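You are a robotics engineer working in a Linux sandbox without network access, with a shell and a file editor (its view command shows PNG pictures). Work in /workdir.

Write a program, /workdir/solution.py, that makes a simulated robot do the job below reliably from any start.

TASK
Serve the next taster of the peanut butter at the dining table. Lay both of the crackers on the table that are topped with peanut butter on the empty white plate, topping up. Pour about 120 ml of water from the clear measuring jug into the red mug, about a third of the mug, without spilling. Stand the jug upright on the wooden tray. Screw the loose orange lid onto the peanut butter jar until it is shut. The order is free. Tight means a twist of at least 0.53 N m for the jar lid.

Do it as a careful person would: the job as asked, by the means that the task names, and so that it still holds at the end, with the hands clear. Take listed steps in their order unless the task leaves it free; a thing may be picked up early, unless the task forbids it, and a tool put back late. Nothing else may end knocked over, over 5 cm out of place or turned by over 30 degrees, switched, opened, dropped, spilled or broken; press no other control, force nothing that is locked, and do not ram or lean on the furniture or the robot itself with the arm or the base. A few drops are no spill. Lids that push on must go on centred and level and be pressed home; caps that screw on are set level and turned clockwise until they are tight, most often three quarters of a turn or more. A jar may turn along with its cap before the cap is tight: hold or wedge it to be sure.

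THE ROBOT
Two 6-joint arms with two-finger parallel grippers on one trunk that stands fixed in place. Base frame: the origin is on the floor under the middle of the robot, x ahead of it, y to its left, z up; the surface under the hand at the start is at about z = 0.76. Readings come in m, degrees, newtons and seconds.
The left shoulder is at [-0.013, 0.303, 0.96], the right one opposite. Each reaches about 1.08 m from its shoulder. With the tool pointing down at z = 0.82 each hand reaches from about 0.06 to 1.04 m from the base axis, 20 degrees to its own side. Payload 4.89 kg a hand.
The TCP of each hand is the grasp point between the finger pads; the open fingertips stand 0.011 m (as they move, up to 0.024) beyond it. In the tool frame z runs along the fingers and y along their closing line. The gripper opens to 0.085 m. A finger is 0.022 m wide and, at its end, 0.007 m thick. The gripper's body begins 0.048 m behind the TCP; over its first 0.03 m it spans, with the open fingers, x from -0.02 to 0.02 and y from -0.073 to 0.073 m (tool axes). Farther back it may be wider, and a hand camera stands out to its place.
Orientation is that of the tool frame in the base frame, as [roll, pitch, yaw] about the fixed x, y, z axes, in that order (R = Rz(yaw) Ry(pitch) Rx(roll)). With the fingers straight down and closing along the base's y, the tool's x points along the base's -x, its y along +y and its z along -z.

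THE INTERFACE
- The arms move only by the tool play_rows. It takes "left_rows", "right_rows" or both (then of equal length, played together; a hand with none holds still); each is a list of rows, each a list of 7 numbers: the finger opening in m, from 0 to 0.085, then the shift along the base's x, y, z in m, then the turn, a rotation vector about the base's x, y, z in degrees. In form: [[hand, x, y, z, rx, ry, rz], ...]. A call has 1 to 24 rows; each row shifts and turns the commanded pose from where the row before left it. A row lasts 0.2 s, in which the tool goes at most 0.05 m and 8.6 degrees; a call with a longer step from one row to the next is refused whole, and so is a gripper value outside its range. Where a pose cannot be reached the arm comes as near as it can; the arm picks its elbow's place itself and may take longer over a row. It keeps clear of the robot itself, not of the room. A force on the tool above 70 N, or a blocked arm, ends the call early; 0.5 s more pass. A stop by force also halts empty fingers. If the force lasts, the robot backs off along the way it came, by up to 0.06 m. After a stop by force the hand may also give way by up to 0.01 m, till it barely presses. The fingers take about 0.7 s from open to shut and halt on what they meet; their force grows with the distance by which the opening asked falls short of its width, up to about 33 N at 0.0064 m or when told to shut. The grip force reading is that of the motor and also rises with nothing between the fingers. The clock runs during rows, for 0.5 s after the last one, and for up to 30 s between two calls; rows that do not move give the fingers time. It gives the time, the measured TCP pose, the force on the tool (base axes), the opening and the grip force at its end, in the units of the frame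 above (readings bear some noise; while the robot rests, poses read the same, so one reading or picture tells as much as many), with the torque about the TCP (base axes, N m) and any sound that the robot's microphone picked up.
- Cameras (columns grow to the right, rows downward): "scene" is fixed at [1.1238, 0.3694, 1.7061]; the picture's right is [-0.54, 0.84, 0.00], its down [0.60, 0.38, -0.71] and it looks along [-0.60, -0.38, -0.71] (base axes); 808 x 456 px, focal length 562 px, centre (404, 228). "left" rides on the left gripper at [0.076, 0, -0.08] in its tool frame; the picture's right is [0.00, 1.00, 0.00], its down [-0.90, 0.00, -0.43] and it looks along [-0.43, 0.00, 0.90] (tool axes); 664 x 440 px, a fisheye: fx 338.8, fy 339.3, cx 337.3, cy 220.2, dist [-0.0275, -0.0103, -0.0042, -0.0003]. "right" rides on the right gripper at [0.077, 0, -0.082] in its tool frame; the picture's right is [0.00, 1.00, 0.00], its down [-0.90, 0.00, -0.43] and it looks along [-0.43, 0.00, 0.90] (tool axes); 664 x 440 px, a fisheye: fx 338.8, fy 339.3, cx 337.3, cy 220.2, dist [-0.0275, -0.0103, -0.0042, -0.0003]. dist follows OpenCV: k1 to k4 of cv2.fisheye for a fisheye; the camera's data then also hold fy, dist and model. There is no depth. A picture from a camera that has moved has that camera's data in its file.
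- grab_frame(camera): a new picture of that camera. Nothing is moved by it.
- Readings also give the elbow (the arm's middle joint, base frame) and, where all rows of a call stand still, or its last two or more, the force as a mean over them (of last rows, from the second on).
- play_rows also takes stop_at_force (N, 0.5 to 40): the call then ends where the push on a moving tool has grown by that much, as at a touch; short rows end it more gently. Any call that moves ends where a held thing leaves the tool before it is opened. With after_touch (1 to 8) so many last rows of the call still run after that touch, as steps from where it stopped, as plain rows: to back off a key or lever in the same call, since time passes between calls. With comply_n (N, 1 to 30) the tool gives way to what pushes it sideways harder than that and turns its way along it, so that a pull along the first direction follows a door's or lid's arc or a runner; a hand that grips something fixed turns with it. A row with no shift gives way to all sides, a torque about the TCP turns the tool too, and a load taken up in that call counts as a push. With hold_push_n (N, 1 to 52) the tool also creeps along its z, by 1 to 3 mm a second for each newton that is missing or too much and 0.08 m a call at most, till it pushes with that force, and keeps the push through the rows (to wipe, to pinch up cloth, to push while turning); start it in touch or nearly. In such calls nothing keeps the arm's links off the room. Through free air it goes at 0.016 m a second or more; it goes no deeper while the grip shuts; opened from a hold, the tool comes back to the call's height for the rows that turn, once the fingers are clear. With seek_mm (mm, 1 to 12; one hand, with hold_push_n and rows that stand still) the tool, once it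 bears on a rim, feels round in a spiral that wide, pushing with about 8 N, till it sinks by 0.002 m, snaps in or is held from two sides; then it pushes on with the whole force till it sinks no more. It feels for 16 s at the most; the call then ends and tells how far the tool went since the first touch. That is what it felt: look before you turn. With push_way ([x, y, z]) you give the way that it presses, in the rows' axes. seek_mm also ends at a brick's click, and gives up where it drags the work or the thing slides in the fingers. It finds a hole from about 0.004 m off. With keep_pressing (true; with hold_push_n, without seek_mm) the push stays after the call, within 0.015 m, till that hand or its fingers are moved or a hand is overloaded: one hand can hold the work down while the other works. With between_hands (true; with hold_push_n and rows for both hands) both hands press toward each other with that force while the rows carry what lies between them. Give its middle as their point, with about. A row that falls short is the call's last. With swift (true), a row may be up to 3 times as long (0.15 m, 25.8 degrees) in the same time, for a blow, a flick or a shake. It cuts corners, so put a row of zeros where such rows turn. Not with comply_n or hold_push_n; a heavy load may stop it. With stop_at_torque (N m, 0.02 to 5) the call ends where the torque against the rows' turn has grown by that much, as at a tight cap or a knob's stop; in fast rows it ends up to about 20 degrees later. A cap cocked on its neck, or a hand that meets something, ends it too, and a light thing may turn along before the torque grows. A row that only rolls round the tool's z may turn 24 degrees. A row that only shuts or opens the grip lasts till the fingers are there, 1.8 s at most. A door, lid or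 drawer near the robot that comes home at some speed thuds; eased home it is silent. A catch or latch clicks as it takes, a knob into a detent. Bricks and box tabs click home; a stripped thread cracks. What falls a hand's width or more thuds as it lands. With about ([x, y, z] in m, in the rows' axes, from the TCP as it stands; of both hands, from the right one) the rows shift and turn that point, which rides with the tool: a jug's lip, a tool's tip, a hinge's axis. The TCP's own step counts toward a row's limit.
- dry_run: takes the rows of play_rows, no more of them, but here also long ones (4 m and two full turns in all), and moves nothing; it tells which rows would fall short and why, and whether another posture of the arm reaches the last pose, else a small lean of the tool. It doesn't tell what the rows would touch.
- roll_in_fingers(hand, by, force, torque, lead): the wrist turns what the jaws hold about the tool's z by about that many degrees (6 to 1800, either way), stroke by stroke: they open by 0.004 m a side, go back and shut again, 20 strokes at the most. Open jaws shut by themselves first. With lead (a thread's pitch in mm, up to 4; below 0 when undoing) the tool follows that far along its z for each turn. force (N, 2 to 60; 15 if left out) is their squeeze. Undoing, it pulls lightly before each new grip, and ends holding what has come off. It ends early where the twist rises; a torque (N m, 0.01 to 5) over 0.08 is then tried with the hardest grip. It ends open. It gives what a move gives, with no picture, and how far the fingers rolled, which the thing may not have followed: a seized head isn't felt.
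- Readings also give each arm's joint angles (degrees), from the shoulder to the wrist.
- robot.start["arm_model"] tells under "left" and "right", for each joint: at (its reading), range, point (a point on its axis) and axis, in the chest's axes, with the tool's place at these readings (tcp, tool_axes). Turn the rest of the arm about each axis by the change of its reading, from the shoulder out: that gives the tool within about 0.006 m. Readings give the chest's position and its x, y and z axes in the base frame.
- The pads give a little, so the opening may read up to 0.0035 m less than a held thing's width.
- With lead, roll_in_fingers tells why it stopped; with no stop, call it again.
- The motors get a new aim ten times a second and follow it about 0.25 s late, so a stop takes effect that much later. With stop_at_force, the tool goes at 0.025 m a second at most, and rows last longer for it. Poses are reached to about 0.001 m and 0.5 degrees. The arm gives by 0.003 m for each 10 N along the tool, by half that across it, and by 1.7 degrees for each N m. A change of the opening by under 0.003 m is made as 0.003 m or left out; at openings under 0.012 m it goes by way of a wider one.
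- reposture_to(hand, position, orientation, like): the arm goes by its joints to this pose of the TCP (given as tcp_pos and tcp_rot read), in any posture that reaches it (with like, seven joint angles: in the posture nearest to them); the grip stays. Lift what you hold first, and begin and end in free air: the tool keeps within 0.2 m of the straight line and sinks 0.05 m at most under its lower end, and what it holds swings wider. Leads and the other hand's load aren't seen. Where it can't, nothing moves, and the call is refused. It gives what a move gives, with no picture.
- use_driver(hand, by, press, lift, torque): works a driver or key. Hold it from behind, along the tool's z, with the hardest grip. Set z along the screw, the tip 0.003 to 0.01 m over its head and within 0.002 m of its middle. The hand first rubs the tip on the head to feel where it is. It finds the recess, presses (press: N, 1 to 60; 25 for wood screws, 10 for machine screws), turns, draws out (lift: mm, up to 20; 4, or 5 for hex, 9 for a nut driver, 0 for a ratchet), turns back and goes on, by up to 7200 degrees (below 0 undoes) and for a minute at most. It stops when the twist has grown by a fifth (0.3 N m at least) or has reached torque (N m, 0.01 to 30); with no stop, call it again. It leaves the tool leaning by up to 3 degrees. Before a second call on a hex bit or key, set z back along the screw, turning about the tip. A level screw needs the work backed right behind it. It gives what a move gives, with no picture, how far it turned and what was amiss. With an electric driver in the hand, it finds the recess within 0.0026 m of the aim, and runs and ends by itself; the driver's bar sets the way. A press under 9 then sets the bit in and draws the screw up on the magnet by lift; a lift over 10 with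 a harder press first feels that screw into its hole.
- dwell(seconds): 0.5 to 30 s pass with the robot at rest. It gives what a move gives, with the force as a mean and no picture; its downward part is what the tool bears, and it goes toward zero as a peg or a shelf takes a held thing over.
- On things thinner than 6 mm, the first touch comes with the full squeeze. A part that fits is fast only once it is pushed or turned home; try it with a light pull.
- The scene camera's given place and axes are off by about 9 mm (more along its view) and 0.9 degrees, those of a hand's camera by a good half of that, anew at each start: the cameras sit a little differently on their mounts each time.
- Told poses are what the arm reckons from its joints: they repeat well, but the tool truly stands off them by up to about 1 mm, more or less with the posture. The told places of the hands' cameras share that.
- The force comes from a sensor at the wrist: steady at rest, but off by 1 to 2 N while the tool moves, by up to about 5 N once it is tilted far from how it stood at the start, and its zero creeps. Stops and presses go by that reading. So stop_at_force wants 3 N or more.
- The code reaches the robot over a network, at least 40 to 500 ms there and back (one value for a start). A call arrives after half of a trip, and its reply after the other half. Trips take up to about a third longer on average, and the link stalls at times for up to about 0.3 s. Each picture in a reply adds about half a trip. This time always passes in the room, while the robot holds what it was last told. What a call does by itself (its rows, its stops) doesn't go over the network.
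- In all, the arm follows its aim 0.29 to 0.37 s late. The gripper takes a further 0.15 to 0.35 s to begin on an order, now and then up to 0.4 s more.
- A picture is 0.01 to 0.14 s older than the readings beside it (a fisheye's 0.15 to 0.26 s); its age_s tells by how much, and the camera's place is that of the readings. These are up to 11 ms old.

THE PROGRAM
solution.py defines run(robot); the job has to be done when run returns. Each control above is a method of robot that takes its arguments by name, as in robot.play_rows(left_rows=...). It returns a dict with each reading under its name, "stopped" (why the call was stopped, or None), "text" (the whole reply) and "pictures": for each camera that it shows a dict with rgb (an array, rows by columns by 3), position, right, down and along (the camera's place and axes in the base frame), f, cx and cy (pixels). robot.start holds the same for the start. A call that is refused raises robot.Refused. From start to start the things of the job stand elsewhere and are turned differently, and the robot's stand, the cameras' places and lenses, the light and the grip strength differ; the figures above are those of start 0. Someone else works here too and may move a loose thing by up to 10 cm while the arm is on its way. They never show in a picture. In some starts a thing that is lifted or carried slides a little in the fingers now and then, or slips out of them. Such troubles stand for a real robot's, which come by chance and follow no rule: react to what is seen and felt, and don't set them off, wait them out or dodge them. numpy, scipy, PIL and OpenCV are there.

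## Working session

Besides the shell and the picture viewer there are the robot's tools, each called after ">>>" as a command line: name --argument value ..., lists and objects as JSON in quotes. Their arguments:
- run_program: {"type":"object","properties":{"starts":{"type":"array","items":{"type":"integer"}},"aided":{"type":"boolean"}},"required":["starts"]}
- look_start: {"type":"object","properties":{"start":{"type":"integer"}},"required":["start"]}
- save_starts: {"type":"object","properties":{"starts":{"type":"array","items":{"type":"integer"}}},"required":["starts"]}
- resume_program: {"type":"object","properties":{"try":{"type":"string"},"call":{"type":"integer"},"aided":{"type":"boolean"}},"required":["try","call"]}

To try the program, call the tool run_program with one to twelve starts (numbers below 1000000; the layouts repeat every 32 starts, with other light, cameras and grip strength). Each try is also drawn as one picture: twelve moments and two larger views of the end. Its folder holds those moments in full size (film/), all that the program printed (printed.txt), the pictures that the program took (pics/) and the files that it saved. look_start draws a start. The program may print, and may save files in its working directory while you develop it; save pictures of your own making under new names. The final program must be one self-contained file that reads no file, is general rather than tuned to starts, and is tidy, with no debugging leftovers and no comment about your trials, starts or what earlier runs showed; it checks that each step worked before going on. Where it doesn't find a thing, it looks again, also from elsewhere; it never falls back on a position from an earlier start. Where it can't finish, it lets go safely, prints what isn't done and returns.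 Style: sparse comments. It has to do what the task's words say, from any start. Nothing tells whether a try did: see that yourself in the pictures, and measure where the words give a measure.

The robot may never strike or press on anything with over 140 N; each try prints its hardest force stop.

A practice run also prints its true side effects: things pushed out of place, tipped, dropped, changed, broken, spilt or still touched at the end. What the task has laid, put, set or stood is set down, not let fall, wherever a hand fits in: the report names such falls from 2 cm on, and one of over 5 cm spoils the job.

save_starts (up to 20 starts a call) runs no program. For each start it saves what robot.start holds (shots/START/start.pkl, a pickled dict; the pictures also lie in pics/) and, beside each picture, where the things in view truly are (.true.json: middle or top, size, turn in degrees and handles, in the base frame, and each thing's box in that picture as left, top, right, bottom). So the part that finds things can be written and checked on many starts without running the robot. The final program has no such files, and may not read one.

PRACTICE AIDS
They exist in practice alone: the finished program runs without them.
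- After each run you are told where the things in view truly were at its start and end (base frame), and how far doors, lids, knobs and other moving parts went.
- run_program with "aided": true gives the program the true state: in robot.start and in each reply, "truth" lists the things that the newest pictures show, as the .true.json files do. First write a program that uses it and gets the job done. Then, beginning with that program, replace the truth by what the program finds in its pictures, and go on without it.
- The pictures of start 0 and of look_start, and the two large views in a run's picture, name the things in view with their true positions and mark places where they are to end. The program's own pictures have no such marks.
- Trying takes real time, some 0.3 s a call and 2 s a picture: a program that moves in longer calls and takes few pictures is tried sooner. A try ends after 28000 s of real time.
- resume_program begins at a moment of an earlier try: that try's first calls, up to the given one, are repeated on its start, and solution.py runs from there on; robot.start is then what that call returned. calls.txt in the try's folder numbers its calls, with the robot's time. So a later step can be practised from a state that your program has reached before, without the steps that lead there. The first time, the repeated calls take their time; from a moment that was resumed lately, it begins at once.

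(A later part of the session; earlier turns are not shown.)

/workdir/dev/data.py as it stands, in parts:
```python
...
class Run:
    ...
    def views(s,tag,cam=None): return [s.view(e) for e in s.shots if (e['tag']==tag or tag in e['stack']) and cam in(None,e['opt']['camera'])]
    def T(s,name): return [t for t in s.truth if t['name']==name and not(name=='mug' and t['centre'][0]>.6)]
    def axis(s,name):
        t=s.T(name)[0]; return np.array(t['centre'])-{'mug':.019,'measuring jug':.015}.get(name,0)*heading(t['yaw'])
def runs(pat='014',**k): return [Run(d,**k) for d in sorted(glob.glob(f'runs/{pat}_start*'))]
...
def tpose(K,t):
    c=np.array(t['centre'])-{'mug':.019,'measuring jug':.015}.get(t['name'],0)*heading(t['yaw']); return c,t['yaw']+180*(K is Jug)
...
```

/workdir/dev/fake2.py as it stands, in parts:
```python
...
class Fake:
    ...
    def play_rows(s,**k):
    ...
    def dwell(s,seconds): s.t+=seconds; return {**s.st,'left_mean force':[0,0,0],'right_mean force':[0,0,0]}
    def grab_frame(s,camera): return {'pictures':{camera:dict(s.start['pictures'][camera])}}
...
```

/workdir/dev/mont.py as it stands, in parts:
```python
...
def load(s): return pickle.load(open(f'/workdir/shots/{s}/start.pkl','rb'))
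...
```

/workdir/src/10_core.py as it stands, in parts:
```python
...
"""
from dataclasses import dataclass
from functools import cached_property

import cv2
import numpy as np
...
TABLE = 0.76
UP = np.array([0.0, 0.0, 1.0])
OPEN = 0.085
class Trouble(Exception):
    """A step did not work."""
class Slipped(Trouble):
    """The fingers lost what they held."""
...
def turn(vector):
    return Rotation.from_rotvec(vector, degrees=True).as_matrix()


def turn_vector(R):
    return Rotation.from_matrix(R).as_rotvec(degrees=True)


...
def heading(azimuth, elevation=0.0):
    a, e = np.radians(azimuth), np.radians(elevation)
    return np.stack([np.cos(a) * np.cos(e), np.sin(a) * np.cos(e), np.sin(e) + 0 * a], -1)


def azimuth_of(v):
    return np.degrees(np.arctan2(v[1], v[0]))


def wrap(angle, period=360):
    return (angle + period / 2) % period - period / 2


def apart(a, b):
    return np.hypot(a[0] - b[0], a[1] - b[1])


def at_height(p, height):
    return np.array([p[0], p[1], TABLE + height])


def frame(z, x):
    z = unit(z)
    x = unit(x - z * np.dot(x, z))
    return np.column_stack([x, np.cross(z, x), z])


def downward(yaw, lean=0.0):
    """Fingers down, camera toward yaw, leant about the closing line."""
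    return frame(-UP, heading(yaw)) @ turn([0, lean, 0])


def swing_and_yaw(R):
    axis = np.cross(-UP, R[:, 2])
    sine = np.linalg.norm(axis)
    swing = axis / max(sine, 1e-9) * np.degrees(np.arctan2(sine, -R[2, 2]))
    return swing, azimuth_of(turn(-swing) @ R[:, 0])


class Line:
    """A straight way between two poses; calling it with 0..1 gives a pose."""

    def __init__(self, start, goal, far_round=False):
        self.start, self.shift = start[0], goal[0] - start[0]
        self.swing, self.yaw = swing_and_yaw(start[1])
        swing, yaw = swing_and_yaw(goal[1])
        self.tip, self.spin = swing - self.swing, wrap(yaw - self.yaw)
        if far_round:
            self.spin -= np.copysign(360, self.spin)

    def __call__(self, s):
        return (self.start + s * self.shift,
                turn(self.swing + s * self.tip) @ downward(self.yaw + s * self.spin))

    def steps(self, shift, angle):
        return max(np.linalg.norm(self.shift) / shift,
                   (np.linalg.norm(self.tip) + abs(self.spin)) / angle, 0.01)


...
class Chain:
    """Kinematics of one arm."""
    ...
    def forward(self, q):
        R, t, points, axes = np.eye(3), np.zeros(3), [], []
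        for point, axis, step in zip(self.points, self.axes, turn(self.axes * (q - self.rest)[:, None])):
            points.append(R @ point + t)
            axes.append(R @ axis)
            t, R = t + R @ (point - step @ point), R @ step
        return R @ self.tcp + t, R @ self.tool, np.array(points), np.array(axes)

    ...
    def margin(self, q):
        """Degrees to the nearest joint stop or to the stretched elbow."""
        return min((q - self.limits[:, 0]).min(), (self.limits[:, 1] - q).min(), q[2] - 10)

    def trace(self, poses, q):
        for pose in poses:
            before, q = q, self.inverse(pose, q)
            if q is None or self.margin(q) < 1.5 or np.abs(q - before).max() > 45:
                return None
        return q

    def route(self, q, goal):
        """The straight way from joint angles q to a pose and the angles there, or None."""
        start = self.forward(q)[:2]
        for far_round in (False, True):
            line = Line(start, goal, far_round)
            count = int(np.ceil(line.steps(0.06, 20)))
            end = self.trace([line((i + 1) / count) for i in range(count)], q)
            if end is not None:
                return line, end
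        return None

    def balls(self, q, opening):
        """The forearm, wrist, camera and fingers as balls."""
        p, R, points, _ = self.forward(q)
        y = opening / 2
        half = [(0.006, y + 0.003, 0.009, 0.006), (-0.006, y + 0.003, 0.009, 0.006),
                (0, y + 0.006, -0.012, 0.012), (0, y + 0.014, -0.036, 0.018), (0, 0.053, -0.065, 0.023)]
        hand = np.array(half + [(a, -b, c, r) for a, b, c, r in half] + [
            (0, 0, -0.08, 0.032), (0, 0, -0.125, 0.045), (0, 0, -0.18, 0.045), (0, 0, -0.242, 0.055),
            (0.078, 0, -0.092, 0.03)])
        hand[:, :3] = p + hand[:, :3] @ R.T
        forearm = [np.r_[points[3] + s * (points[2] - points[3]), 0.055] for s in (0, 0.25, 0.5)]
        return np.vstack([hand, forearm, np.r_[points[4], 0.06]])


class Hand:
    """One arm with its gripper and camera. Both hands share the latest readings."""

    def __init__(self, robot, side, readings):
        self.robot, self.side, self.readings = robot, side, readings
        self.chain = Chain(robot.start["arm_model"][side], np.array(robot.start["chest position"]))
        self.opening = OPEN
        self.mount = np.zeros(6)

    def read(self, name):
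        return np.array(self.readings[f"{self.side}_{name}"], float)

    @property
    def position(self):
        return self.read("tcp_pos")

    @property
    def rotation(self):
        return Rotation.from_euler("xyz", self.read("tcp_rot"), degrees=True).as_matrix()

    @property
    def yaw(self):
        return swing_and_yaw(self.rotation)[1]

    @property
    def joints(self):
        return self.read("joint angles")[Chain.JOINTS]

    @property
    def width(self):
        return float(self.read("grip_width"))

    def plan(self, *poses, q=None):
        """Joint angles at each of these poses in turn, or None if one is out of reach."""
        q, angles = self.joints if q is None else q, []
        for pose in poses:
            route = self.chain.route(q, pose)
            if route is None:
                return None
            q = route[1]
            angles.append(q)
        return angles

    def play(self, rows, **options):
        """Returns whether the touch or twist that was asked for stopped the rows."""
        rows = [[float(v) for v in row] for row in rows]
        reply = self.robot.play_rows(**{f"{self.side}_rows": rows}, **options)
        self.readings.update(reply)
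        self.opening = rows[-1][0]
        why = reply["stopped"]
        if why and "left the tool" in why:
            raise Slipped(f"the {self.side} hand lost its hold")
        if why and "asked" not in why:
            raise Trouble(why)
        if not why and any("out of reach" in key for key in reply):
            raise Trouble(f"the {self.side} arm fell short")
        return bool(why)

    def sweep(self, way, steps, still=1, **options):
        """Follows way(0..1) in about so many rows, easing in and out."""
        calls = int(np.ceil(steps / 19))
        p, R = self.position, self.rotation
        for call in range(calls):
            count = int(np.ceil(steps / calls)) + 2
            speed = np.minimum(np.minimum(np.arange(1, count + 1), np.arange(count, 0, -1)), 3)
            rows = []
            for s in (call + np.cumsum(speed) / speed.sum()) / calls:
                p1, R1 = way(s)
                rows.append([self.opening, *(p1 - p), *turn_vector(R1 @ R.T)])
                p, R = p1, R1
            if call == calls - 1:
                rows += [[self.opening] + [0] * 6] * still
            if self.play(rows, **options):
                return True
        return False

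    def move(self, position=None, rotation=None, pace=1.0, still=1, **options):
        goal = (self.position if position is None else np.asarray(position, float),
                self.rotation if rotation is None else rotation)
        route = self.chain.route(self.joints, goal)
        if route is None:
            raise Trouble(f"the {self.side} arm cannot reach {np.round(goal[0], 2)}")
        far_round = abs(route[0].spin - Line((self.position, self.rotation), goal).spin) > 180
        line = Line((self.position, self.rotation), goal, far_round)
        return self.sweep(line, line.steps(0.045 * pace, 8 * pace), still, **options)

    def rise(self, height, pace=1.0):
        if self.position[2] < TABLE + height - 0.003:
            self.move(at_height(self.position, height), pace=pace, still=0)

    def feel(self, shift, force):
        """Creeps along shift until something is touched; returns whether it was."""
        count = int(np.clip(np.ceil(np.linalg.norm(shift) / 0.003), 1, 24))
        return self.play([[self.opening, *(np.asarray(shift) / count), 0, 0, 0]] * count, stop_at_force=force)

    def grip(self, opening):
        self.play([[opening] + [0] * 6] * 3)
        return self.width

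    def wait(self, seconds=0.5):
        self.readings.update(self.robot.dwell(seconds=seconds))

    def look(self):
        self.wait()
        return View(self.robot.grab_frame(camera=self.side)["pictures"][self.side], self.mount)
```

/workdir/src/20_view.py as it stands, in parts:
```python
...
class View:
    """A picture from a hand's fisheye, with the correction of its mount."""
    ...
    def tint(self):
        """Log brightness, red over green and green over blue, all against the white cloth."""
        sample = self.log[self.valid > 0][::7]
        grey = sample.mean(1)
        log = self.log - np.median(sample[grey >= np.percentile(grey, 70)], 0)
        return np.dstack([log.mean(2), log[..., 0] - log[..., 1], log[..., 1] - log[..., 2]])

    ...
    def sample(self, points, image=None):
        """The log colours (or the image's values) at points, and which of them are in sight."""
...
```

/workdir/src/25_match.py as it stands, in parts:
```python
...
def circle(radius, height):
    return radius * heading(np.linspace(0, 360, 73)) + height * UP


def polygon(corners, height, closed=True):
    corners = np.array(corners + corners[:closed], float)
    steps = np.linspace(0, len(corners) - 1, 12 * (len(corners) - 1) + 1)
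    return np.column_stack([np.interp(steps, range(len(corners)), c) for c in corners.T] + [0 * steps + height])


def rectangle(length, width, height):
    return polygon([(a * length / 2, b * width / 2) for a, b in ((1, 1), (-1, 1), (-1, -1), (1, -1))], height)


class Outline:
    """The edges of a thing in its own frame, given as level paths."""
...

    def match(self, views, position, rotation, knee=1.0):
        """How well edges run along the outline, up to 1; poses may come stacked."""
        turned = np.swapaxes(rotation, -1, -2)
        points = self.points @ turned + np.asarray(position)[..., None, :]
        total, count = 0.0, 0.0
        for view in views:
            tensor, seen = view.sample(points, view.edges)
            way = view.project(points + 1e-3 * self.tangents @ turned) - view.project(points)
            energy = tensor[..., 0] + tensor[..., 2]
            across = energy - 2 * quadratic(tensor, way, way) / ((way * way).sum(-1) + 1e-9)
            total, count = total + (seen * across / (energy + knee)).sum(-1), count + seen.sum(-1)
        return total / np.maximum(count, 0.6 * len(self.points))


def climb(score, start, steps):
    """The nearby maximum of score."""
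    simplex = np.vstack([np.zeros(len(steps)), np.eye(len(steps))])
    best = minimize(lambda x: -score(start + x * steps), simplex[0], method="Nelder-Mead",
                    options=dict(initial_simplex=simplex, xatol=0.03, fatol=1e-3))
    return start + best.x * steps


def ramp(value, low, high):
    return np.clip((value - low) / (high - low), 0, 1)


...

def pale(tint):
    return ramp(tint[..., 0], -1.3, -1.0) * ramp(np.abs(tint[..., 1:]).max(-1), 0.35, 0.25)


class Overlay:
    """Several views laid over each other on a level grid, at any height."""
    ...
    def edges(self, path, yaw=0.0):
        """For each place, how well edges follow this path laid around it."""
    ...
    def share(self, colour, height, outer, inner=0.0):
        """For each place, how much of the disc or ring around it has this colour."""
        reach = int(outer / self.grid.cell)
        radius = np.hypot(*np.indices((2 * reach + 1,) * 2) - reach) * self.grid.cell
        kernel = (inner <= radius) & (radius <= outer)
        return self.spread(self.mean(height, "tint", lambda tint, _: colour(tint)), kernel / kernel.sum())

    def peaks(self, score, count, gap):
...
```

View /workdir/out/a.png

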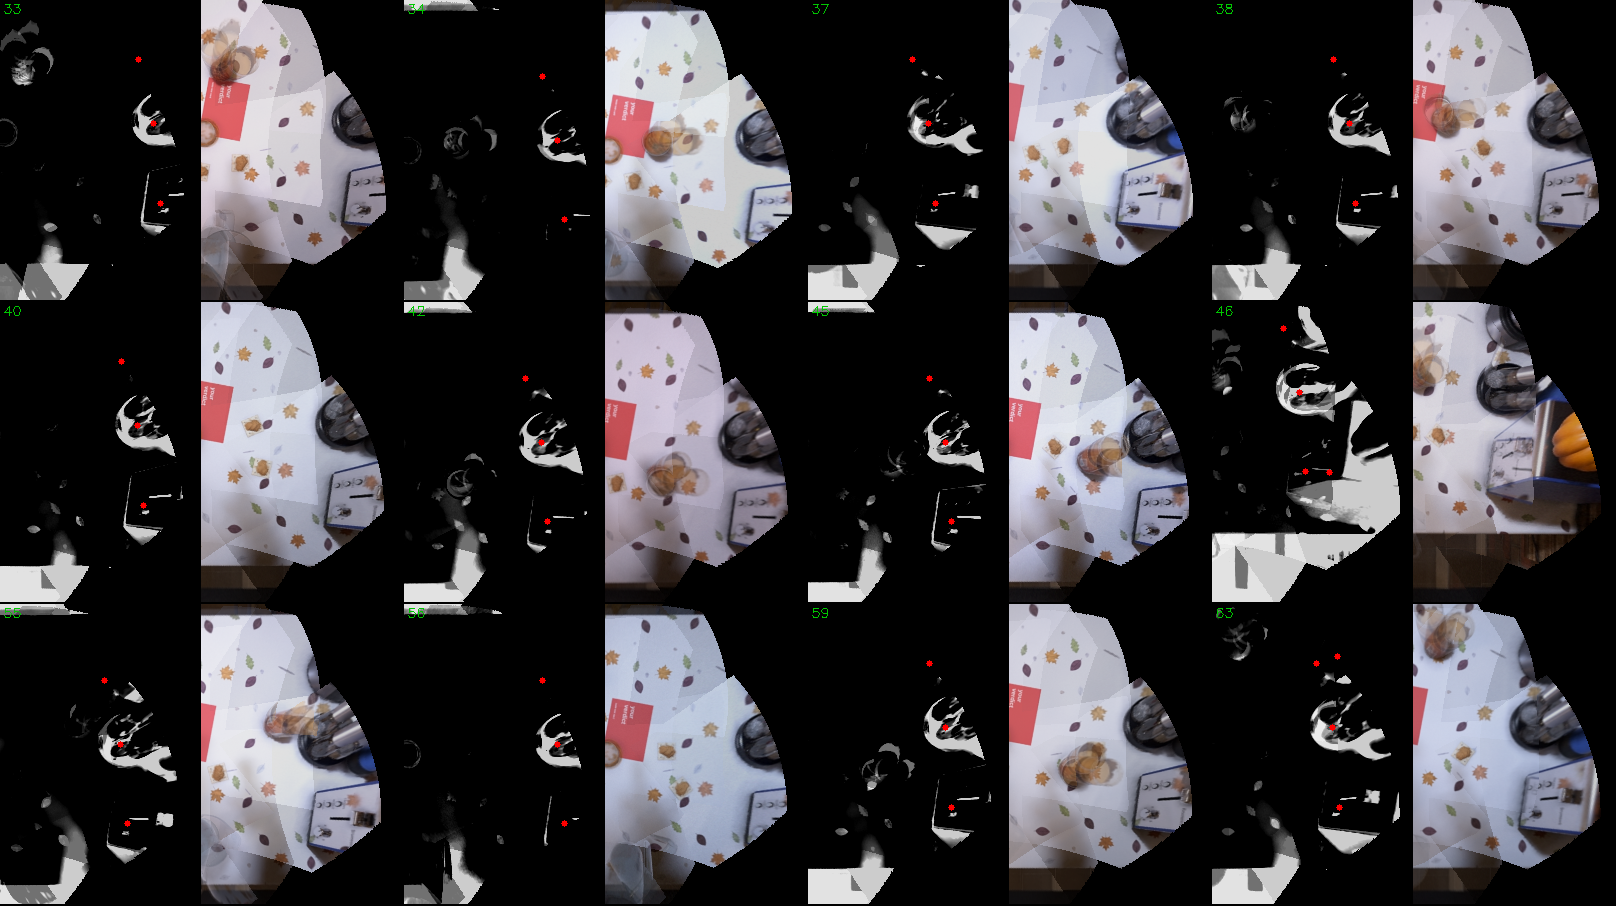

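```bash
cd /workdir; tail -22 runs/013_start0/printed.txt | cut -c1-420; cat > /tmp/a.py <<'E'
exec(open('dev/data.py').read())
RS=runs()
S={}
for r in RS:
    c=np.array(r.T('pine cone')[0]['centre']); V=r.views('survey','right')
    for rad in np.arange(.066,.09,.002):
        for h in(0,.005,.01,.015): S[(round(rad,3),h)]=S.get((round(rad,3),h),0)+Outline(circle(rad,h)).match(V,at_height(c,0),np.eye(3))/12
print(sorted(S.items(),key=lambda a:-a[1])[:4])
seen={}
for r in RS:
    c=np.array(r.T('pine cone')[0]['centre'])
    for t in r.truth:
        if t['centre'][1]<c[1]+.09 and t.get('size') and t['name'] not in seen and t['foot_top_z'][1]>.88: seen[t['name']]=1; print(t['name'],(np.array(t['centre'])-c)[:2],t['size'],t['yaw'],round(t['foot_top_z'][1]-.76,3))
E
python3 /tmp/a.py
```

```text
left_tcp_pos: [0.4206, -0.17, 0.8562]
left_tcp_rot: [179.6, 0.0, 73.6]
left_force: [0.6, 0.2, 1.0]
left_moment: [0.04, 0.01, -0.21]
left_grip_width: 0.0733
left_grasp_force: 32.4
left_joint angles: [47.5, 35.3, 0.0, 87.0, 122.7, 90.2, -59.0]
left_elbow: [0.2211, 0.2339, 1.3072]
right_tcp_pos: [0.4217, -0.1757, 0.7965]
right_tcp_rot: [-179.1, -72.0, 108.4]
right_force: [-2.8, -0.5, -0.5]
right_moment: [-0.1, -0.05, 0.02]
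right_grip_width: 0.0707
right_grasp_force: 32.4
right_joint angles: [-14.2, 31.6, 0.0, 126.8, 98.9, 37.6, 25.2]
right_elbow: [0.2781, -0.4682, 1.322]
left joints allow a turn about the tool's z of: [110.0, -230.0]
chest position: [0.0001, -0.0001, 0.9601]
chest axes: [[1.0, 0.0001, -0.0001], [-0.0001, 1.0, 0.0], [0.0001, 0.0, 1.0]]
stopped in row 5 (left hand): the torque grew by the amount asked; the commanded pose is now the measured one
end          t=299.8 p=[0.4205, -0.1701, 0.8562] F=[0.02, -0.14, 1.13] M=[-0.01, -0.34, -0.58] w=0.0733 gf=32.8 []
end          t=299.8 p=[0.4216, -0.1759, 0.7965] F=[-2.42, -0.9, 0.9] M=[-0.17, 0.24, 0.3] w=0.0707 gf=32.4 []
[((np.float64(0.08), 0.01), np.float64(0.4937078364248826)), ((np.float64(0.082), 0.01), np.float64(0.49216303554308155)), ((np.float64(0.078), 0.01), np.float64(0.48239993860443453)), ((np.float64(0.082), 0.015), np.float64(0.4729571704814539))]
pine cone [0. 0.] [0.08, 0.08, 0.093] -160.0 0.23
mini pumpkin [-0.239 -0.019] [0.109, 0.109, 0.07] -160.0 0.232
pepper shaker cap [-0.026  0.027] [0.041, 0.041, 0.054] -180.0 0.131
salt shaker cap [0.034 0.027] [0.041, 0.041, 0.054] -180.0 0.131
pepper shaker [-0.026  0.027] [0.054, 0.054, 0.118] 180.0 0.125
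salt shaker [0.034 0.027] [0.054, 0.054, 0.118] 180.0 0.125
vinegar cruet cap [-0.024 -0.033] [0.041, 0.041, 0.054] 180.0 0.131
silk flower bunch [-0.255 -0.146] [0.288, 0.231, 0.242] 180.0 0.41
oil cruet cap [ 0.036 -0.033] [0.041, 0.041, 0.054] 180.0 0.131
painted pumpkin [-0.037 -0.109] [0.107, 0.107, 0.079] 180.0 0.263
carafe lid [ 0.213 -0.042] [0.114, 0.114, 0.014] -180.0 0.219
grinder lid [-0.053 -0.117] [0.104, 0.104, 0.068] 180.0 0.183
toaster [-0.241 -0.092] [0.174, 0.264, 0.162] 172.0 0.162
vinegar cruet [-0.024 -0.034] [0.054, 0.054, 0.118] 180.0 0.125
oil cruet [ 0.036 -0.033] [0.054, 0.054, 0.118] 180.0 0.125
coffee carafe [ 0.213 -0.015] [0.149, 0.202, 0.158] -180.0 0.204
```

```bash
cd /workdir; grep -E "^(turn|regrip|touch|end)" runs/013_start0/printed.txt | cut -c1-150; grep -c . runs/013_start0/calls.txt; tail -5 runs/013_start0/calls.txt | cut -c1-250; grep -n "" runs/012_start0/printed.txt | head -8 | cut -c1-200
```

```text
touch        t=264.3 p=[0.4203, -0.17, 0.8639] F=[0.4, -0.2, 0.7] M=[0.04, -0.05, 0.04] w=0.0733 gf=32.2 []
turn0.0      t=269.0 p=[0.4205, -0.1701, 0.8635] F=[0.5, -1.3, 4.7] M=[0.2, -0.21, 0.09] w=0.0733 gf=32.9 []
turn0.1      t=270.9 p=[0.4205, -0.1702, 0.863] F=[0.2, -0.4, 5.0] M=[0.02, -0.12, 0.08] w=0.0733 gf=33.2 []
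turn0.2      t=272.8 p=[0.4205, -0.1706, 0.8625] F=[-0.3, -1.1, 5.5] M=[-0.02, -0.41, 0.09] w=0.0733 gf=33.4 []
regrip       t=280.2 p=[0.42, -0.1699, 0.86] F=[-0.25, -0.12, 0.91] M=[0.03, -0.03, 0.02] w=0.0722 gf=31.9 []
turn1.0      t=282.1 p=[0.4204, -0.1698, 0.8596] F=[-1.1, 1.1, 5.3] M=[0.04, 0.05, 0.09] w=0.0722 gf=32.4 []
turn1.1      t=284.1 p=[0.4204, -0.1699, 0.8594] F=[1.2, 0.2, 4.8] M=[0.06, 0.31, 0.08] w=0.0722 gf=32.3 []
turn1.2      t=286.0 p=[0.4207, -0.17, 0.859] F=[1.2, 2.3, 7.1] M=[0.1, -0.01, 0.06] w=0.0722 gf=32.5 []
regrip       t=292.8 p=[0.4198, -0.1702, 0.8568] F=[-0.26, -0.12, 0.95] M=[0.0, -0.07, 0.01] w=0.0733 gf=32.8 []
turn2.0      t=294.7 p=[0.4203, -0.17, 0.8564] F=[-1.2, 0.4, 4.9] M=[0.18, -0.15, 0.09] w=0.0733 gf=32.5 []
turn2.1      t=296.6 p=[0.4204, -0.17, 0.8564] F=[0.5, 1.9, 5.0] M=[0.02, -0.11, 0.08] w=0.0733 gf=32.7 []
turn2.2      t=298.7 p=[0.4206, -0.17, 0.8562] F=[0.6, 0.2, 1.0] M=[0.04, 0.01, -0.21] w=0.0733 gf=32.4 []
end          t=299.8 p=[0.4205, -0.1701, 0.8562] F=[0.02, -0.14, 1.13] M=[-0.01, -0.34, -0.58] w=0.0733 gf=32.8 []
end          t=299.8 p=[0.4216, -0.1759, 0.7965] F=[-2.42, -0.9, 0.9] M=[-0.17, 0.24, 0.3] w=0.0707 gf=32.4 []
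159
155 296.6 s play_rows
156 298.7 s play_rows
157 299.8 s dwell
158 300.9 s dwell
159 301.0 s grab_frame
1:start        t=285.2 p=[0.4199, -0.1703, 0.8507] F=[-0.03, -0.09, 1.08] M=[-0.06, 0.05, 0.01] w=0.0729 gf=31.9 []
2:start        t=285.2 p=[0.4215, -0.1747, 0.7916] F=[-2.29, 0.4, -0.04] M=[-0.14, -0.14, -0.22] w=0.0 gf=26.2 []
3:turn0.0      t=287.2 p=[0.4199, -0.1702, 0.8442] F=[-0.4, 0.0, 1.2] M=[0.0, -0.05, 0.01] w=0.0729 gf=32.2 []
4:      R [-2.3, 0.4, 0.1] [-0.16, -0.14, -0.21] [179.8, 0.2, 125.0] [('peanut butter jar', [0.78, -0.445, 0.808], 124.0, 0), ('jar lid', [0.42, -0.172, 0.832], -177.0, 1)]
5:turn0.1      t=289.1 p=[0.4198, -0.1696, 0.8382] F=[0.2, 1.1, 1.8] M=[-0.02, -0.04, 0.04] w=0.0729 gf=32.2 []
6:      R [-2.5, -0.7, -0.6] [-0.13, -0.13, -0.2] [179.8, 0.1, 94.9] [('peanut butter jar', [0.78, -0.445, 0.808], 124.0, 0), ('jar lid', [0.42, -0.172, 0.825], 153.0, 0)]
7:turn0.2      t=291.0 p=[0.4213, -0.1697, 0.8368] F=[2.4, 2.6, 5.8] M=[-0.15, -0.09, 0.13] w=0.0729 gf=32.0 []
8:      R [-4.7, -2.1, -0.3] [0.08, -0.1, -0.33] [179.7, -0.2, 65.0] [('peanut butter jar', [0.78, -0.445, 0.808], 124.0, 0), ('jar lid', [0.42, -0.171, 0.824], 123.0, 1)]
```

```bash
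cd /workdir; python3 - <<'E'
s=open('src/10_core.py').read()
s=s.replace("from dataclasses import dataclass\nfrom functools import cached_property\n","from functools import cached_property\nfrom typing import NamedTuple\n")
s=s.replace('''class Line:
''','''class Pose(NamedTuple):
    position: np.ndarray
    rotation: np.ndarray

    def __matmul__(self, other):
        return Pose(self.position + self.rotation @ other.position, self.rotation @ other.rotation)

    @property
    def inverse(self):
        return Pose(-self.position @ self.rotation, self.rotation.T)

    @property
    def height(self):
        return self.position[2] - TABLE

    def raised(self, by):
        return Pose(self.position + by * UP, self.rotation)

    def backed(self, by):
        return Pose(self.position - by * self.rotation[:, 2], self.rotation)


def standing(place, yaw=0.0, height=0.0):
    return Pose(at_height(place, height), turn(yaw * UP))


def overhead(place, height, yaw):
    return Pose(at_height(place, height), downward(yaw))


class Line:
''')
s=s.replace('''        return (self.start + s * self.shift,
                turn(self.swing + s * self.tip) @ downward(self.yaw + s * self.spin))''','''        return Pose(self.start + s * self.shift,
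                    turn(self.swing + s * self.tip) @ downward(self.yaw + s * self.spin))''')
a=s.index("    def trace(self, poses, q):"); b=s.index("    def balls(self")
s=s[:a]+'''    def trace(self, poses, q):
        """The joint angles at each of these close poses, or None if one is out of reach."""
        angles = []
        for pose in poses:
            before, q = q, self.inverse(pose, q)
            if (q is None or self.margin(q) < 1.5 or np.abs(q - before).max() > 45
                    or apart(pose[0], self.points[0]) < 0.25):
                return None
            angles.append(q)
        return angles

    def route(self, q, goal):
        """The straight way from joint angles q to a pose and the angles along it, or None."""
        start = self.forward(q)[:2]
        for far_round in (False, True):
            line = Line(start, goal, far_round)
            count = int(np.ceil(line.steps(0.04, 20)))
            angles = self.trace([line((i + 1) / count) for i in range(count)], q)
            if angles:
                return line, angles
        return None

'''+s[b:]
a=s.index("    def balls(self"); b=s.index("class Hand:")
s=s[:a]+'''    def balls(self, q, opening, load=()):
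        """The forearm, wrist, camera and fingers as balls, with those of a load in the tool's frame."""
        p, R, points, _ = self.forward(q)
        y = opening / 2
        half = [(0.006, y + 0.003, 0.009, 0.006), (-0.006, y + 0.003, 0.009, 0.006),
                (0, y + 0.006, -0.012, 0.012), (0, y + 0.014, -0.036, 0.018), (0, 0.053, -0.065, 0.023)]
        hand = np.array(half + [(a, -b, c, r) for a, b, c, r in half] + [
            (0, 0, -0.08, 0.032), (0, 0, -0.125, 0.045), (0, 0, -0.18, 0.045), (0, 0, -0.242, 0.055),
            (0.078, 0, -0.092, 0.03), *load])
        hand[:, :3] = p + hand[:, :3] @ R.T
        forearm = [np.r_[points[3] + s * (points[2] - points[3]), 0.055] for s in (0, 0.25, 0.5)]
        return np.vstack([hand, forearm, np.r_[points[4], 0.06]])


'''+s[b:]
a=s.index("class Hand:")
s=s[:a]+'''class Hand:
    """One arm with its gripper and camera. Both hands share the latest readings."""

    def __init__(self, robot, side, readings):
        self.robot, self.side, self.readings = robot, side, readings
        self.chain = Chain(robot.start["arm_model"][side], np.array(robot.start["chest position"]))
        self.opening = OPEN
        self.mount = np.zeros(6)
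        self.load = None    # the thing that is carried
        self.grasp = None   # the tool's pose in that thing's frame

    def read(self, name):
        return np.array(self.readings[f"{self.side}_{name}"], float)

    @property
    def pose(self):
        return Pose(self.read("tcp_pos"), Rotation.from_euler("xyz", self.read("tcp_rot"), degrees=True).as_matrix())

    @property
    def yaw(self):
        return swing_and_yaw(self.pose.rotation)[1]

    @property
    def joints(self):
        return self.read("joint angles")[Chain.JOINTS]

    @property
    def width(self):
        return float(self.read("grip_width"))

    def plan(self, poses, q=None):
        """The joint angles all along the straight ways through these poses, or None."""
        angles = [self.joints if q is None else q]
        for pose in poses:
            route = self.chain.route(angles[-1], pose)
            if route is None:
                return None
            angles += route[1]
        return angles[1:]

    def note(self, reply):
        self.readings.update(reply)
        if self.load:
            pose = self.pose @ self.grasp.inverse
            self.load.position, self.load.yaw = at_height(pose.position, 0), azimuth_of(pose.rotation[:, 0])

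    def play(self, rows, **options):
        """Returns whether the touch or twist that was asked for stopped the rows."""
        rows = [[float(v) for v in row] for row in rows]
        reply = self.robot.play_rows(**{f"{self.side}_rows": rows}, **options)
        self.note(reply)
        self.opening = rows[-1][0]
        why = reply["stopped"]
        if self.load and ((why and "left the tool" in why) or self.width < self.load.span - 0.004):
            lost, self.load = self.load, None
            raise Slipped(f"the {lost.name} slipped out of the {self.side} hand")
        if why and "asked" not in why:
            raise Trouble(why)
        if not why and any("out of reach" in key for key in reply):
            raise Trouble(f"the {self.side} arm fell short")
        return bool(why)

    def sweep(self, way, steps, still=1, **options):
        """Follows way(0..1) in about so many rows, easing in and out."""
        calls = int(np.ceil(steps / 19))
        p, R = self.pose
        for call in range(calls):
            count = int(np.ceil(steps / calls)) + 2
            speed = np.minimum(np.minimum(np.arange(1, count + 1), np.arange(count, 0, -1)), 3)
            rows = []
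            for s in (call + np.cumsum(speed) / speed.sum()) / calls:
                p1, R1 = way(s)
                rows.append([self.opening, *(p1 - p), *turn_vector(R1 @ R.T)])
                p, R = p1, R1
            if call == calls - 1:
                rows += [[self.opening] + [0] * 6] * still
            if self.play(rows, **options):
                return True
        return False

    def move(self, goal, pace=1.0, still=1, **options):
        route = self.chain.route(self.joints, goal)
        if route is None:
            raise Trouble(f"the {self.side} arm cannot reach {np.round(goal.position, 2)}")
        line = Line(self.pose, goal, far_round=abs(route[0].spin - Line(self.pose, goal).spin) > 180)
        return self.sweep(line, line.steps(0.045 * pace, 8 * pace), still, **options)

    def approach(self, goal):
        """The last stretch to a grasp, on which nothing may be touched."""
        if self.move(goal, pace=0.2, stop_at_force=8):
            raise Trouble(f"the {self.side} fingers met something")

    def feel(self, depth, force):
        """Creeps down until something is touched; returns whether it was."""
        count = int(np.clip(np.ceil(depth / 0.003), 1, 24))
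        return self.play([[self.opening, 0, 0, -depth / count, 0, 0, 0]] * count, stop_at_force=force)

    def grip(self, opening):
        self.play([[opening] + [0] * 6] * 3)
        return self.width

    def release(self, opening=OPEN):
        self.load = None
        self.grip(opening)

    def wait(self, seconds=0.5):
        self.note(self.robot.dwell(seconds=seconds))

    def look(self):
        self.wait()
        return View(self.robot.grab_frame(camera=self.side)["pictures"][self.side], self.mount)
'''
open('src/10_core.py','w').write(s)

s=open('src/25_match.py').read()
s=s.replace("def match(self, views, position, rotation, knee=1.0):","def match(self, views, position, rotation):").replace("(energy + knee)","(energy + 1)")
s=s.replace('''def pale(tint):
    return ramp(tint[..., 0], -1.3, -1.0) * ramp(np.abs(tint[..., 1:]).max(-1), 0.35, 0.25)''','''def black(tint):
    return ramp(tint[..., 0], -1.0, -1.4) * ramp(tint[..., 1], 0.25, 0.15)''')
open('src/25_match.py','w').write(s)
E
cat > src/30_find.py <<'E'


# ---------------------------------------------------------------- things

def around(place, reach):
    return place[0] - reach, place[0] + reach, place[1] - reach, place[1] + reach


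class Thing:
    """Something on the table; its position is the middle of its foot.

    Each kind has a radius and a top, the zone in which it is sought, a rating of places that is
    believed from `sure` on, and an outline. Those that are carried also have grasps, the opening
    with which they are taken, their span between the fingers, and the way back to a hover.
    """
    period = 0          # the turn after which it looks the same, 0 if round
    cell = 0.002
    opening, squeeze, pace = OPEN, 0.0, 0.6

    def __init__(self, position, rating=0.0):
        self.position, self.yaw, self.rating = position, 0.0, rating

    @property
    def pose(self):
        return standing(self.position, self.yaw)

    @property
    def posts(self):
        return [(*self.position[:2], self.radius, TABLE + self.top)]

    def foot(self, grasp):
        """Balls round its foot, in the frame of the tool that holds it."""
        ring = (circle(self.radius - 0.004, 0.004)[:-1:6] - grasp.position) @ grasp.rotation
        return [(*point, 0.004) for point in ring]

    @classmethod
    def find(cls, views, box, count=1, away_from=()):
        """The most likely things of this kind whose middles lie in the box."""
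        pad = cls.radius + 0.035
        overlay = Overlay(views, np.add(box, [-pad, pad, -pad, pad]), cls.cell)
        rating, x, y = cls.rate(overlay), overlay.grid.x, overlay.grid.y
        rating[(x < box[0]) | (x > box[1]) | (y < box[2]) | (y > box[3])] = 0
        for place in away_from:
            rating[np.hypot(x - place[0], y - place[1]) < cls.radius] = 0
        return [cls(place, value).fit(views) for value, place in overlay.peaks(rating, count, cls.radius)
                if value > cls.sure]

    def fit(self, views):
        x = np.r_[self.position[:2], 0]
        if self.period:
            yaws = np.arange(0, self.period, 2.0)
            x[2] = yaws[self.outline.match(views, self.position, turn(yaws[:, None] * UP)).argmax()]
        x = climb(lambda x: self.outline.match(views, *standing(x, x[2])), x, np.array([0.002, 0.002, 2.0]))
        self.position, self.yaw = at_height(x, 0), x[2] if self.period else 0.0
        return self


class Cracker(Thing):
    name, radius, top, period, cell = "cracker", 0.038, 0.016, 90, 0.0015
    zone, sure = (0.35, 0.9, -0.68, 0.0), 0.22
    opening, squeeze, span, hover = 0.072, 0.048, 0.053, 0.1
    edge = rectangle(0.053, 0.053, 0.003)
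    outline = Outline(edge)

    @classmethod
    def rate(cls, overlay):
        square = np.max([overlay.edges(cls.edge, yaw) for yaw in range(0, 90, 6)], 0)
        topping = overlay.share(tan, 0.01, 0.015) - overlay.share(tan, 0.004, 0.036, 0.026)
        return square * ramp(topping, 0, 0.6)

    @staticmethod
    def grasps():
        """The lowest corners of the shut fingertips just reach the table."""
        for yaw in range(0, 360, 90):
            for lean in (0, -10, 10, -20, 20):
                R = downward(yaw, lean)
                tip = R @ [0, 0, 0.0206]
                yield Pose(-tip + 0.011 * abs(R[2, 0]) * UP + 0.006 * np.sign(R[2, 0].round(3)) * heading(yaw), R)


class Lid(Thing):
    name, radius, top = "lid", 0.0365, 0.018
    zone, sure = (0.3, 0.92, -0.55, 0.1), 0.4
    span, hover = 0.072, 0.1
    outline = Outline(circle(0.035, 0.018), circle(0.035, 0.003))

    @staticmethod
    def rate(overlay):
        return overlay.edges(circle(0.0355, 0.018)) * ramp(overlay.share(tan, 0.018, 0.036, 0.031), 0.1, 0.45)

    def fit(self, views):
        super().fit(views)
        face = np.vstack([circle(r, self.top) for r in (0.008, 0.015, 0.022)]) + self.position
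        tints = np.vstack([tint[seen] for tint, seen in (view.sample(face, view.tint) for view in views)])
        self.top_up = np.median(tints[:, 2]) > 0.55
        return self

    @staticmethod
    def grasps():
        return (Pose(0.0195 * UP, downward(yaw)) for yaw in range(0, 360, 30))


class Jar(Thing):
    name, radius, top = "jar", 0.0365, 0.1
    zone, sure = (0.3, 0.98, -0.65, 0.05), 0.35
    span, hover = 0.0705, 0.1
    outline = Outline(circle(0.0317, 0.095), circle(0.0313, 0.084), circle(0.0348, 0.073))
    level = 0.066       # the height at which it is taken

    @staticmethod
    def rate(overlay):
        rings = (overlay.edges(circle(0.0317, 0.095)) + overlay.edges(circle(0.0348, 0.073))) / 2
        return rings * ramp(overlay.share(tan, 0.08, 0.022) - overlay.share(tan, 0.08, 0.07, 0.05), 0.1, 0.5)

    def grasps(self):
        return (Pose(self.level * UP, downward(yaw, lean)) for yaw in range(0, 360, 30) for lean in (0, -15, 15))


class ShutJar(Jar):
    level = 0.085
    outline = Outline(circle(0.036, 0.099))

    @staticmethod
    def rate(overlay):
        return overlay.edges(circle(0.036, 0.099)) * ramp(overlay.share(tan, 0.099, 0.03), 0.3, 0.6)


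class Plate(Thing):
    name, radius, top = "plate", 0.1, 0.02
    zone, sure = (0.45, 0.87, -0.3, 0.2), 0.17
    floor = 0.006
    outline = Outline(circle(0.0995, 0.018))

    @staticmethod
    def rate(overlay):
        return overlay.edges(circle(0.0995, 0.018)) * ramp(overlay.share(tan, 0.015, 0.08), 0.4, 0.2)


class Tray(Thing):
    name, radius, top, period, cell = "tray", 0.2, 0.062, 180, 0.004
    zone, sure = (0.2, 0.62, 0.15, 0.62), 0.25
    floor = 0.0085
    edge = rectangle(0.33, 0.24, 0.04)
    outline = Outline(edge)

    @classmethod
    def rate(cls, overlay):
        sides = np.max([overlay.edges(cls.edge, yaw) for yaw in range(0, 180, 3)], 0)
        return sides * ramp(overlay.share(tan, 0.01, 0.1), 0.3, 0.6)


class Cruet(Thing):
    """The cruet stand marks the row of tall things at the table's end."""
    name, radius = "cruet stand", 0.082
    zone, sure = (0.45, 0.95, -0.85, -0.45), 0.2
    outline = Outline(circle(0.08, 0.01))
    row = [(0, 0, 0.082, 0.14), (0, 0, 0.045, 0.235), (-0.04, -0.11, 0.06, 0.27), (-0.24, -0.05, 0.115, 0.17),
           (-0.24, -0.02, 0.06, 0.235), (-0.255, -0.16, 0.14, 0.415), (0.215, -0.06, 0.145, 0.37)]

    @property
    def posts(self):
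        return np.add(self.row, [*self.position[:2], 0, TABLE]).tolist()

    @staticmethod
    def rate(overlay):
        dark = overlay.share(black, 0.01, 0.078, 0.06) - overlay.share(black, 0.01, 0.11, 0.09)
        return overlay.edges(circle(0.08, 0.01)) * ramp(dark, 0, 0.2)


class Vessel(Thing):
    """Its bore widens by `taper` from `base` at the table; the water shows as a step in `contrast`."""

    @classmethod
    def bore(cls, height):
        return cls.base + cls.taper * height

    def water(self, views):
        """The millilitres in it, from the water line on its wall."""
        levels, ways = np.arange(0.012, self.top - 0.015, 0.00025), heading(np.arange(0, 360, 3.0))
        line = self.position + levels[:, None, None] * UP + self.bore(levels)[:, None, None] * ways
        total = count = 0
        for view in views:
            at_mouth = line + (view.position - line) * (TABLE + self.top - line[..., 2:]) / (view.position - line)[..., 2:]
            (outer, seen), (inner, _) = (view.sample(line + side * 0.001 * ways, view.tint) for side in (1, -1))
            seen &= np.linalg.norm((at_mouth - self.position)[..., :2], axis=-1) < self.bore(self.top) - 0.002
            total, count = total + (seen * np.tanh((outer - inner) @ self.contrast)).sum(1), count + seen.sum(1)
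        step = ndimage.gaussian_filter1d(total / np.maximum(count, 60), 2)
        self.level, self.step = levels[step.argmax()], step.max()
        if step.max() < 0.15:
            return None
        return 1e6 * np.pi * (self.bore((self.level + self.floor) / 2) - 0.0003) ** 2 * (self.level - self.floor)


class Mug(Vessel):
    name, radius, top = "red mug", 0.075, 0.095
    zone, sure = (0.18, 0.65, -0.2, 0.35), 0.25
    base, taper, floor, contrast = 0.032, 0.045, 0.006, np.array([0, 6, 6])
    outline = Outline(circle(0.0375, 0.0935))

    @staticmethod
    def rate(overlay):
        colour = ramp(overlay.share(red, 0.07, 0.06, 0.036), 0.01, 0.05) * ramp(overlay.share(tan, 0.08, 0.022), 0.5, 0.3)
        return overlay.edges(circle(0.0375, 0.0935)) * colour


class Jug(Vessel):
    """Its x axis points to the spout."""
    name, radius, top, period = "jug", 0.06, 0.145, 360
    zone, sure = (0.2, 0.62, -0.5, 0.1), 0.28
    opening, span, hover, pace = 0.07, 0.048, 0.08, 0.35
    base, taper, floor, contrast = 0.0479, 0.068, 0.0035, np.array([4, 4, 0])
    lip = np.array([0.0715, 0, 0.145])
    spout = 0.012 * np.exp(-(wrap(np.linspace(0, 360, 73)) / 17) ** 2)
    outline = Outline(circle(0.0585 + spout[:, None], 0.146),
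                      *(polygon([(-0.064, y), (-0.087, y)], 0.135, closed=False) for y in (-0.0112, 0.0112)))

    @classmethod
    def rate(cls, overlay):
        water = np.max([overlay.edges(circle(cls.bore(h), h)) for h in np.arange(0.028, 0.11, 0.007)], 0)
        return np.sqrt(np.maximum(water, 0) * np.maximum(overlay.edges(circle(0.0585, 0.146)), 0))

    @staticmethod
    def grasps():
        """One finger inside the wall, the other behind the handle."""
        return (Pose(np.array([-0.079, 0, 0.12]), frame(heading(0, -86.5), heading(yaw))) for yaw in (90, -90))

    @classmethod
    def tilt_for(cls, millilitres):
        """The tilt at which no more than so much stays in."""
        tilts, x, z = np.arange(5.0, 88.0), np.arange(-0.06, 0.06, 5e-4)[:, None], np.arange(cls.floor, cls.top, 5e-4)
        slices = 0.5 * np.sqrt(np.maximum(cls.bore(z) ** 2 - x ** 2, 0))
        head = 0.0055   # the water stands this high over the lip when the flow dies down
        kept = [slices[(z - cls.lip[2]) * np.cos(t) - (x - cls.lip[0]) * np.sin(t) < head].sum() for t in np.radians(tilts)]
        return np.interp(-millilitres, np.negative(kept), tilts)
E
cat > /tmp/a.py <<'E'
exec(open('dev/data.py').read())
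for v in(412,312,290,200,100): print(v,Jug.tilt_for(v))
for r in runs():
    c,yaw=tpose(Jug,r.T('measuring jug')[0]); V=r.views('jug'); j=Jug(at_height(c,0)).fit(V)
    k=Cruet.find(r.views('survey','right'),Cruet.zone,2)
    l=Lid.find(r.views('lid'),around(r.axis('jar lid'),.1))[0]
    print(r.name,[(round(j.water(W)),round(j.level*1e3,1),round(j.step,2)) for W in(V,V[:2],V[2:])],[(round(a.rating,2),((a.position-r.T('pine cone')[0]['centre'])[:2]*1e3).round()) for a in k],l.top_up)
for g in list(Cracker.grasps())[:5]: print(g.position,g.position+g.rotation@[.011,0,.0206],g.position+g.rotation@[-.011,0,.0206])
E
python3 /tmp/a.py | sed 's/np.float64//g'
```

```text
412 55.252159775135674
312 59.513942800703724
290 60.51008836705635
200 64.92088785920106
100 70.88236307426503
33 [(408, (56.3), (0.51)), (398, (55.0), (0.56)), (417, (57.3), (0.55))] [(0.42, array([ 6., -6.]))] False
34 [(414, (57.0), (0.51)), (417, (57.3), (0.44)), (414, (57.0), (0.58))] [(0.48, array([ 4., -3.]))] False
37 [(410, (56.5), (0.56)), (402, (55.5), (0.59)), (417, (57.3), (0.58))] [(0.49, array([2., 1.]))] False
38 [(410, (56.5), (0.55)), (400, (55.3), (0.56)), (417, (57.3), (0.57))] [(0.54, array([ 3., -2.]))] False
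40 [(412, (56.8), (0.56)), (417, (57.3), (0.64)), (398, (55.0), (0.52))] [(0.51, array([3., 0.]))] False
42 [(410, (56.5), (0.62)), (400, (55.3), (0.69)), (417, (57.3), (0.64))] [(0.49, array([3., 2.]))] False
45 [(410, (56.5), (0.53)), (412, (56.8), (0.59)), (402, (55.5), (0.48))] [(0.47, array([ 2., -0.]))] False
46 [(406, (56.0), (0.55)), (414, (57.0), (0.5)), (400, (55.3), (0.63))] [(0.46, array([ 6., -4.]))] False
55 [(410, (56.5), (0.59)), (417, (57.3), (0.63)), (398, (55.0), (0.62))] [(0.34, array([1., 2.]))] False
56 [(408, (56.3), (0.6)), (414, (57.0), (0.56)), (390, (54.0), (0.87))] [(0.47, array([ 5., -3.]))] False
59 [(414, (57.0), (0.54)), (419, (57.5), (0.57)), (406, (56.0), (0.53))] [(0.51, array([ 4., -1.]))] False
63 [(408, (56.3), (0.62)), (410, (56.5), (0.66)), (406, (56.0), (0.59))] [(0.48, array([2., 3.])), (0.2, array([ -17., -122.]))] False
[0.     0.     0.0206] [0.011 0.    0.   ] [-0.011  0.     0.   ]
[-0.0024  0.      0.0222] [0.0048 0.     0.    ] [-0.0168  0.      0.0038]
[0.0024 0.     0.0222] [0.0168 0.     0.0038] [-0.0048  0.      0.    ]
[0.001  0.     0.0231] [0.0043 0.     0.    ] [-0.0163  0.      0.0075]
[-0.001   0.      0.0231] [0.0163 0.     0.0075] [-0.0043  0.      0.    ]
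```

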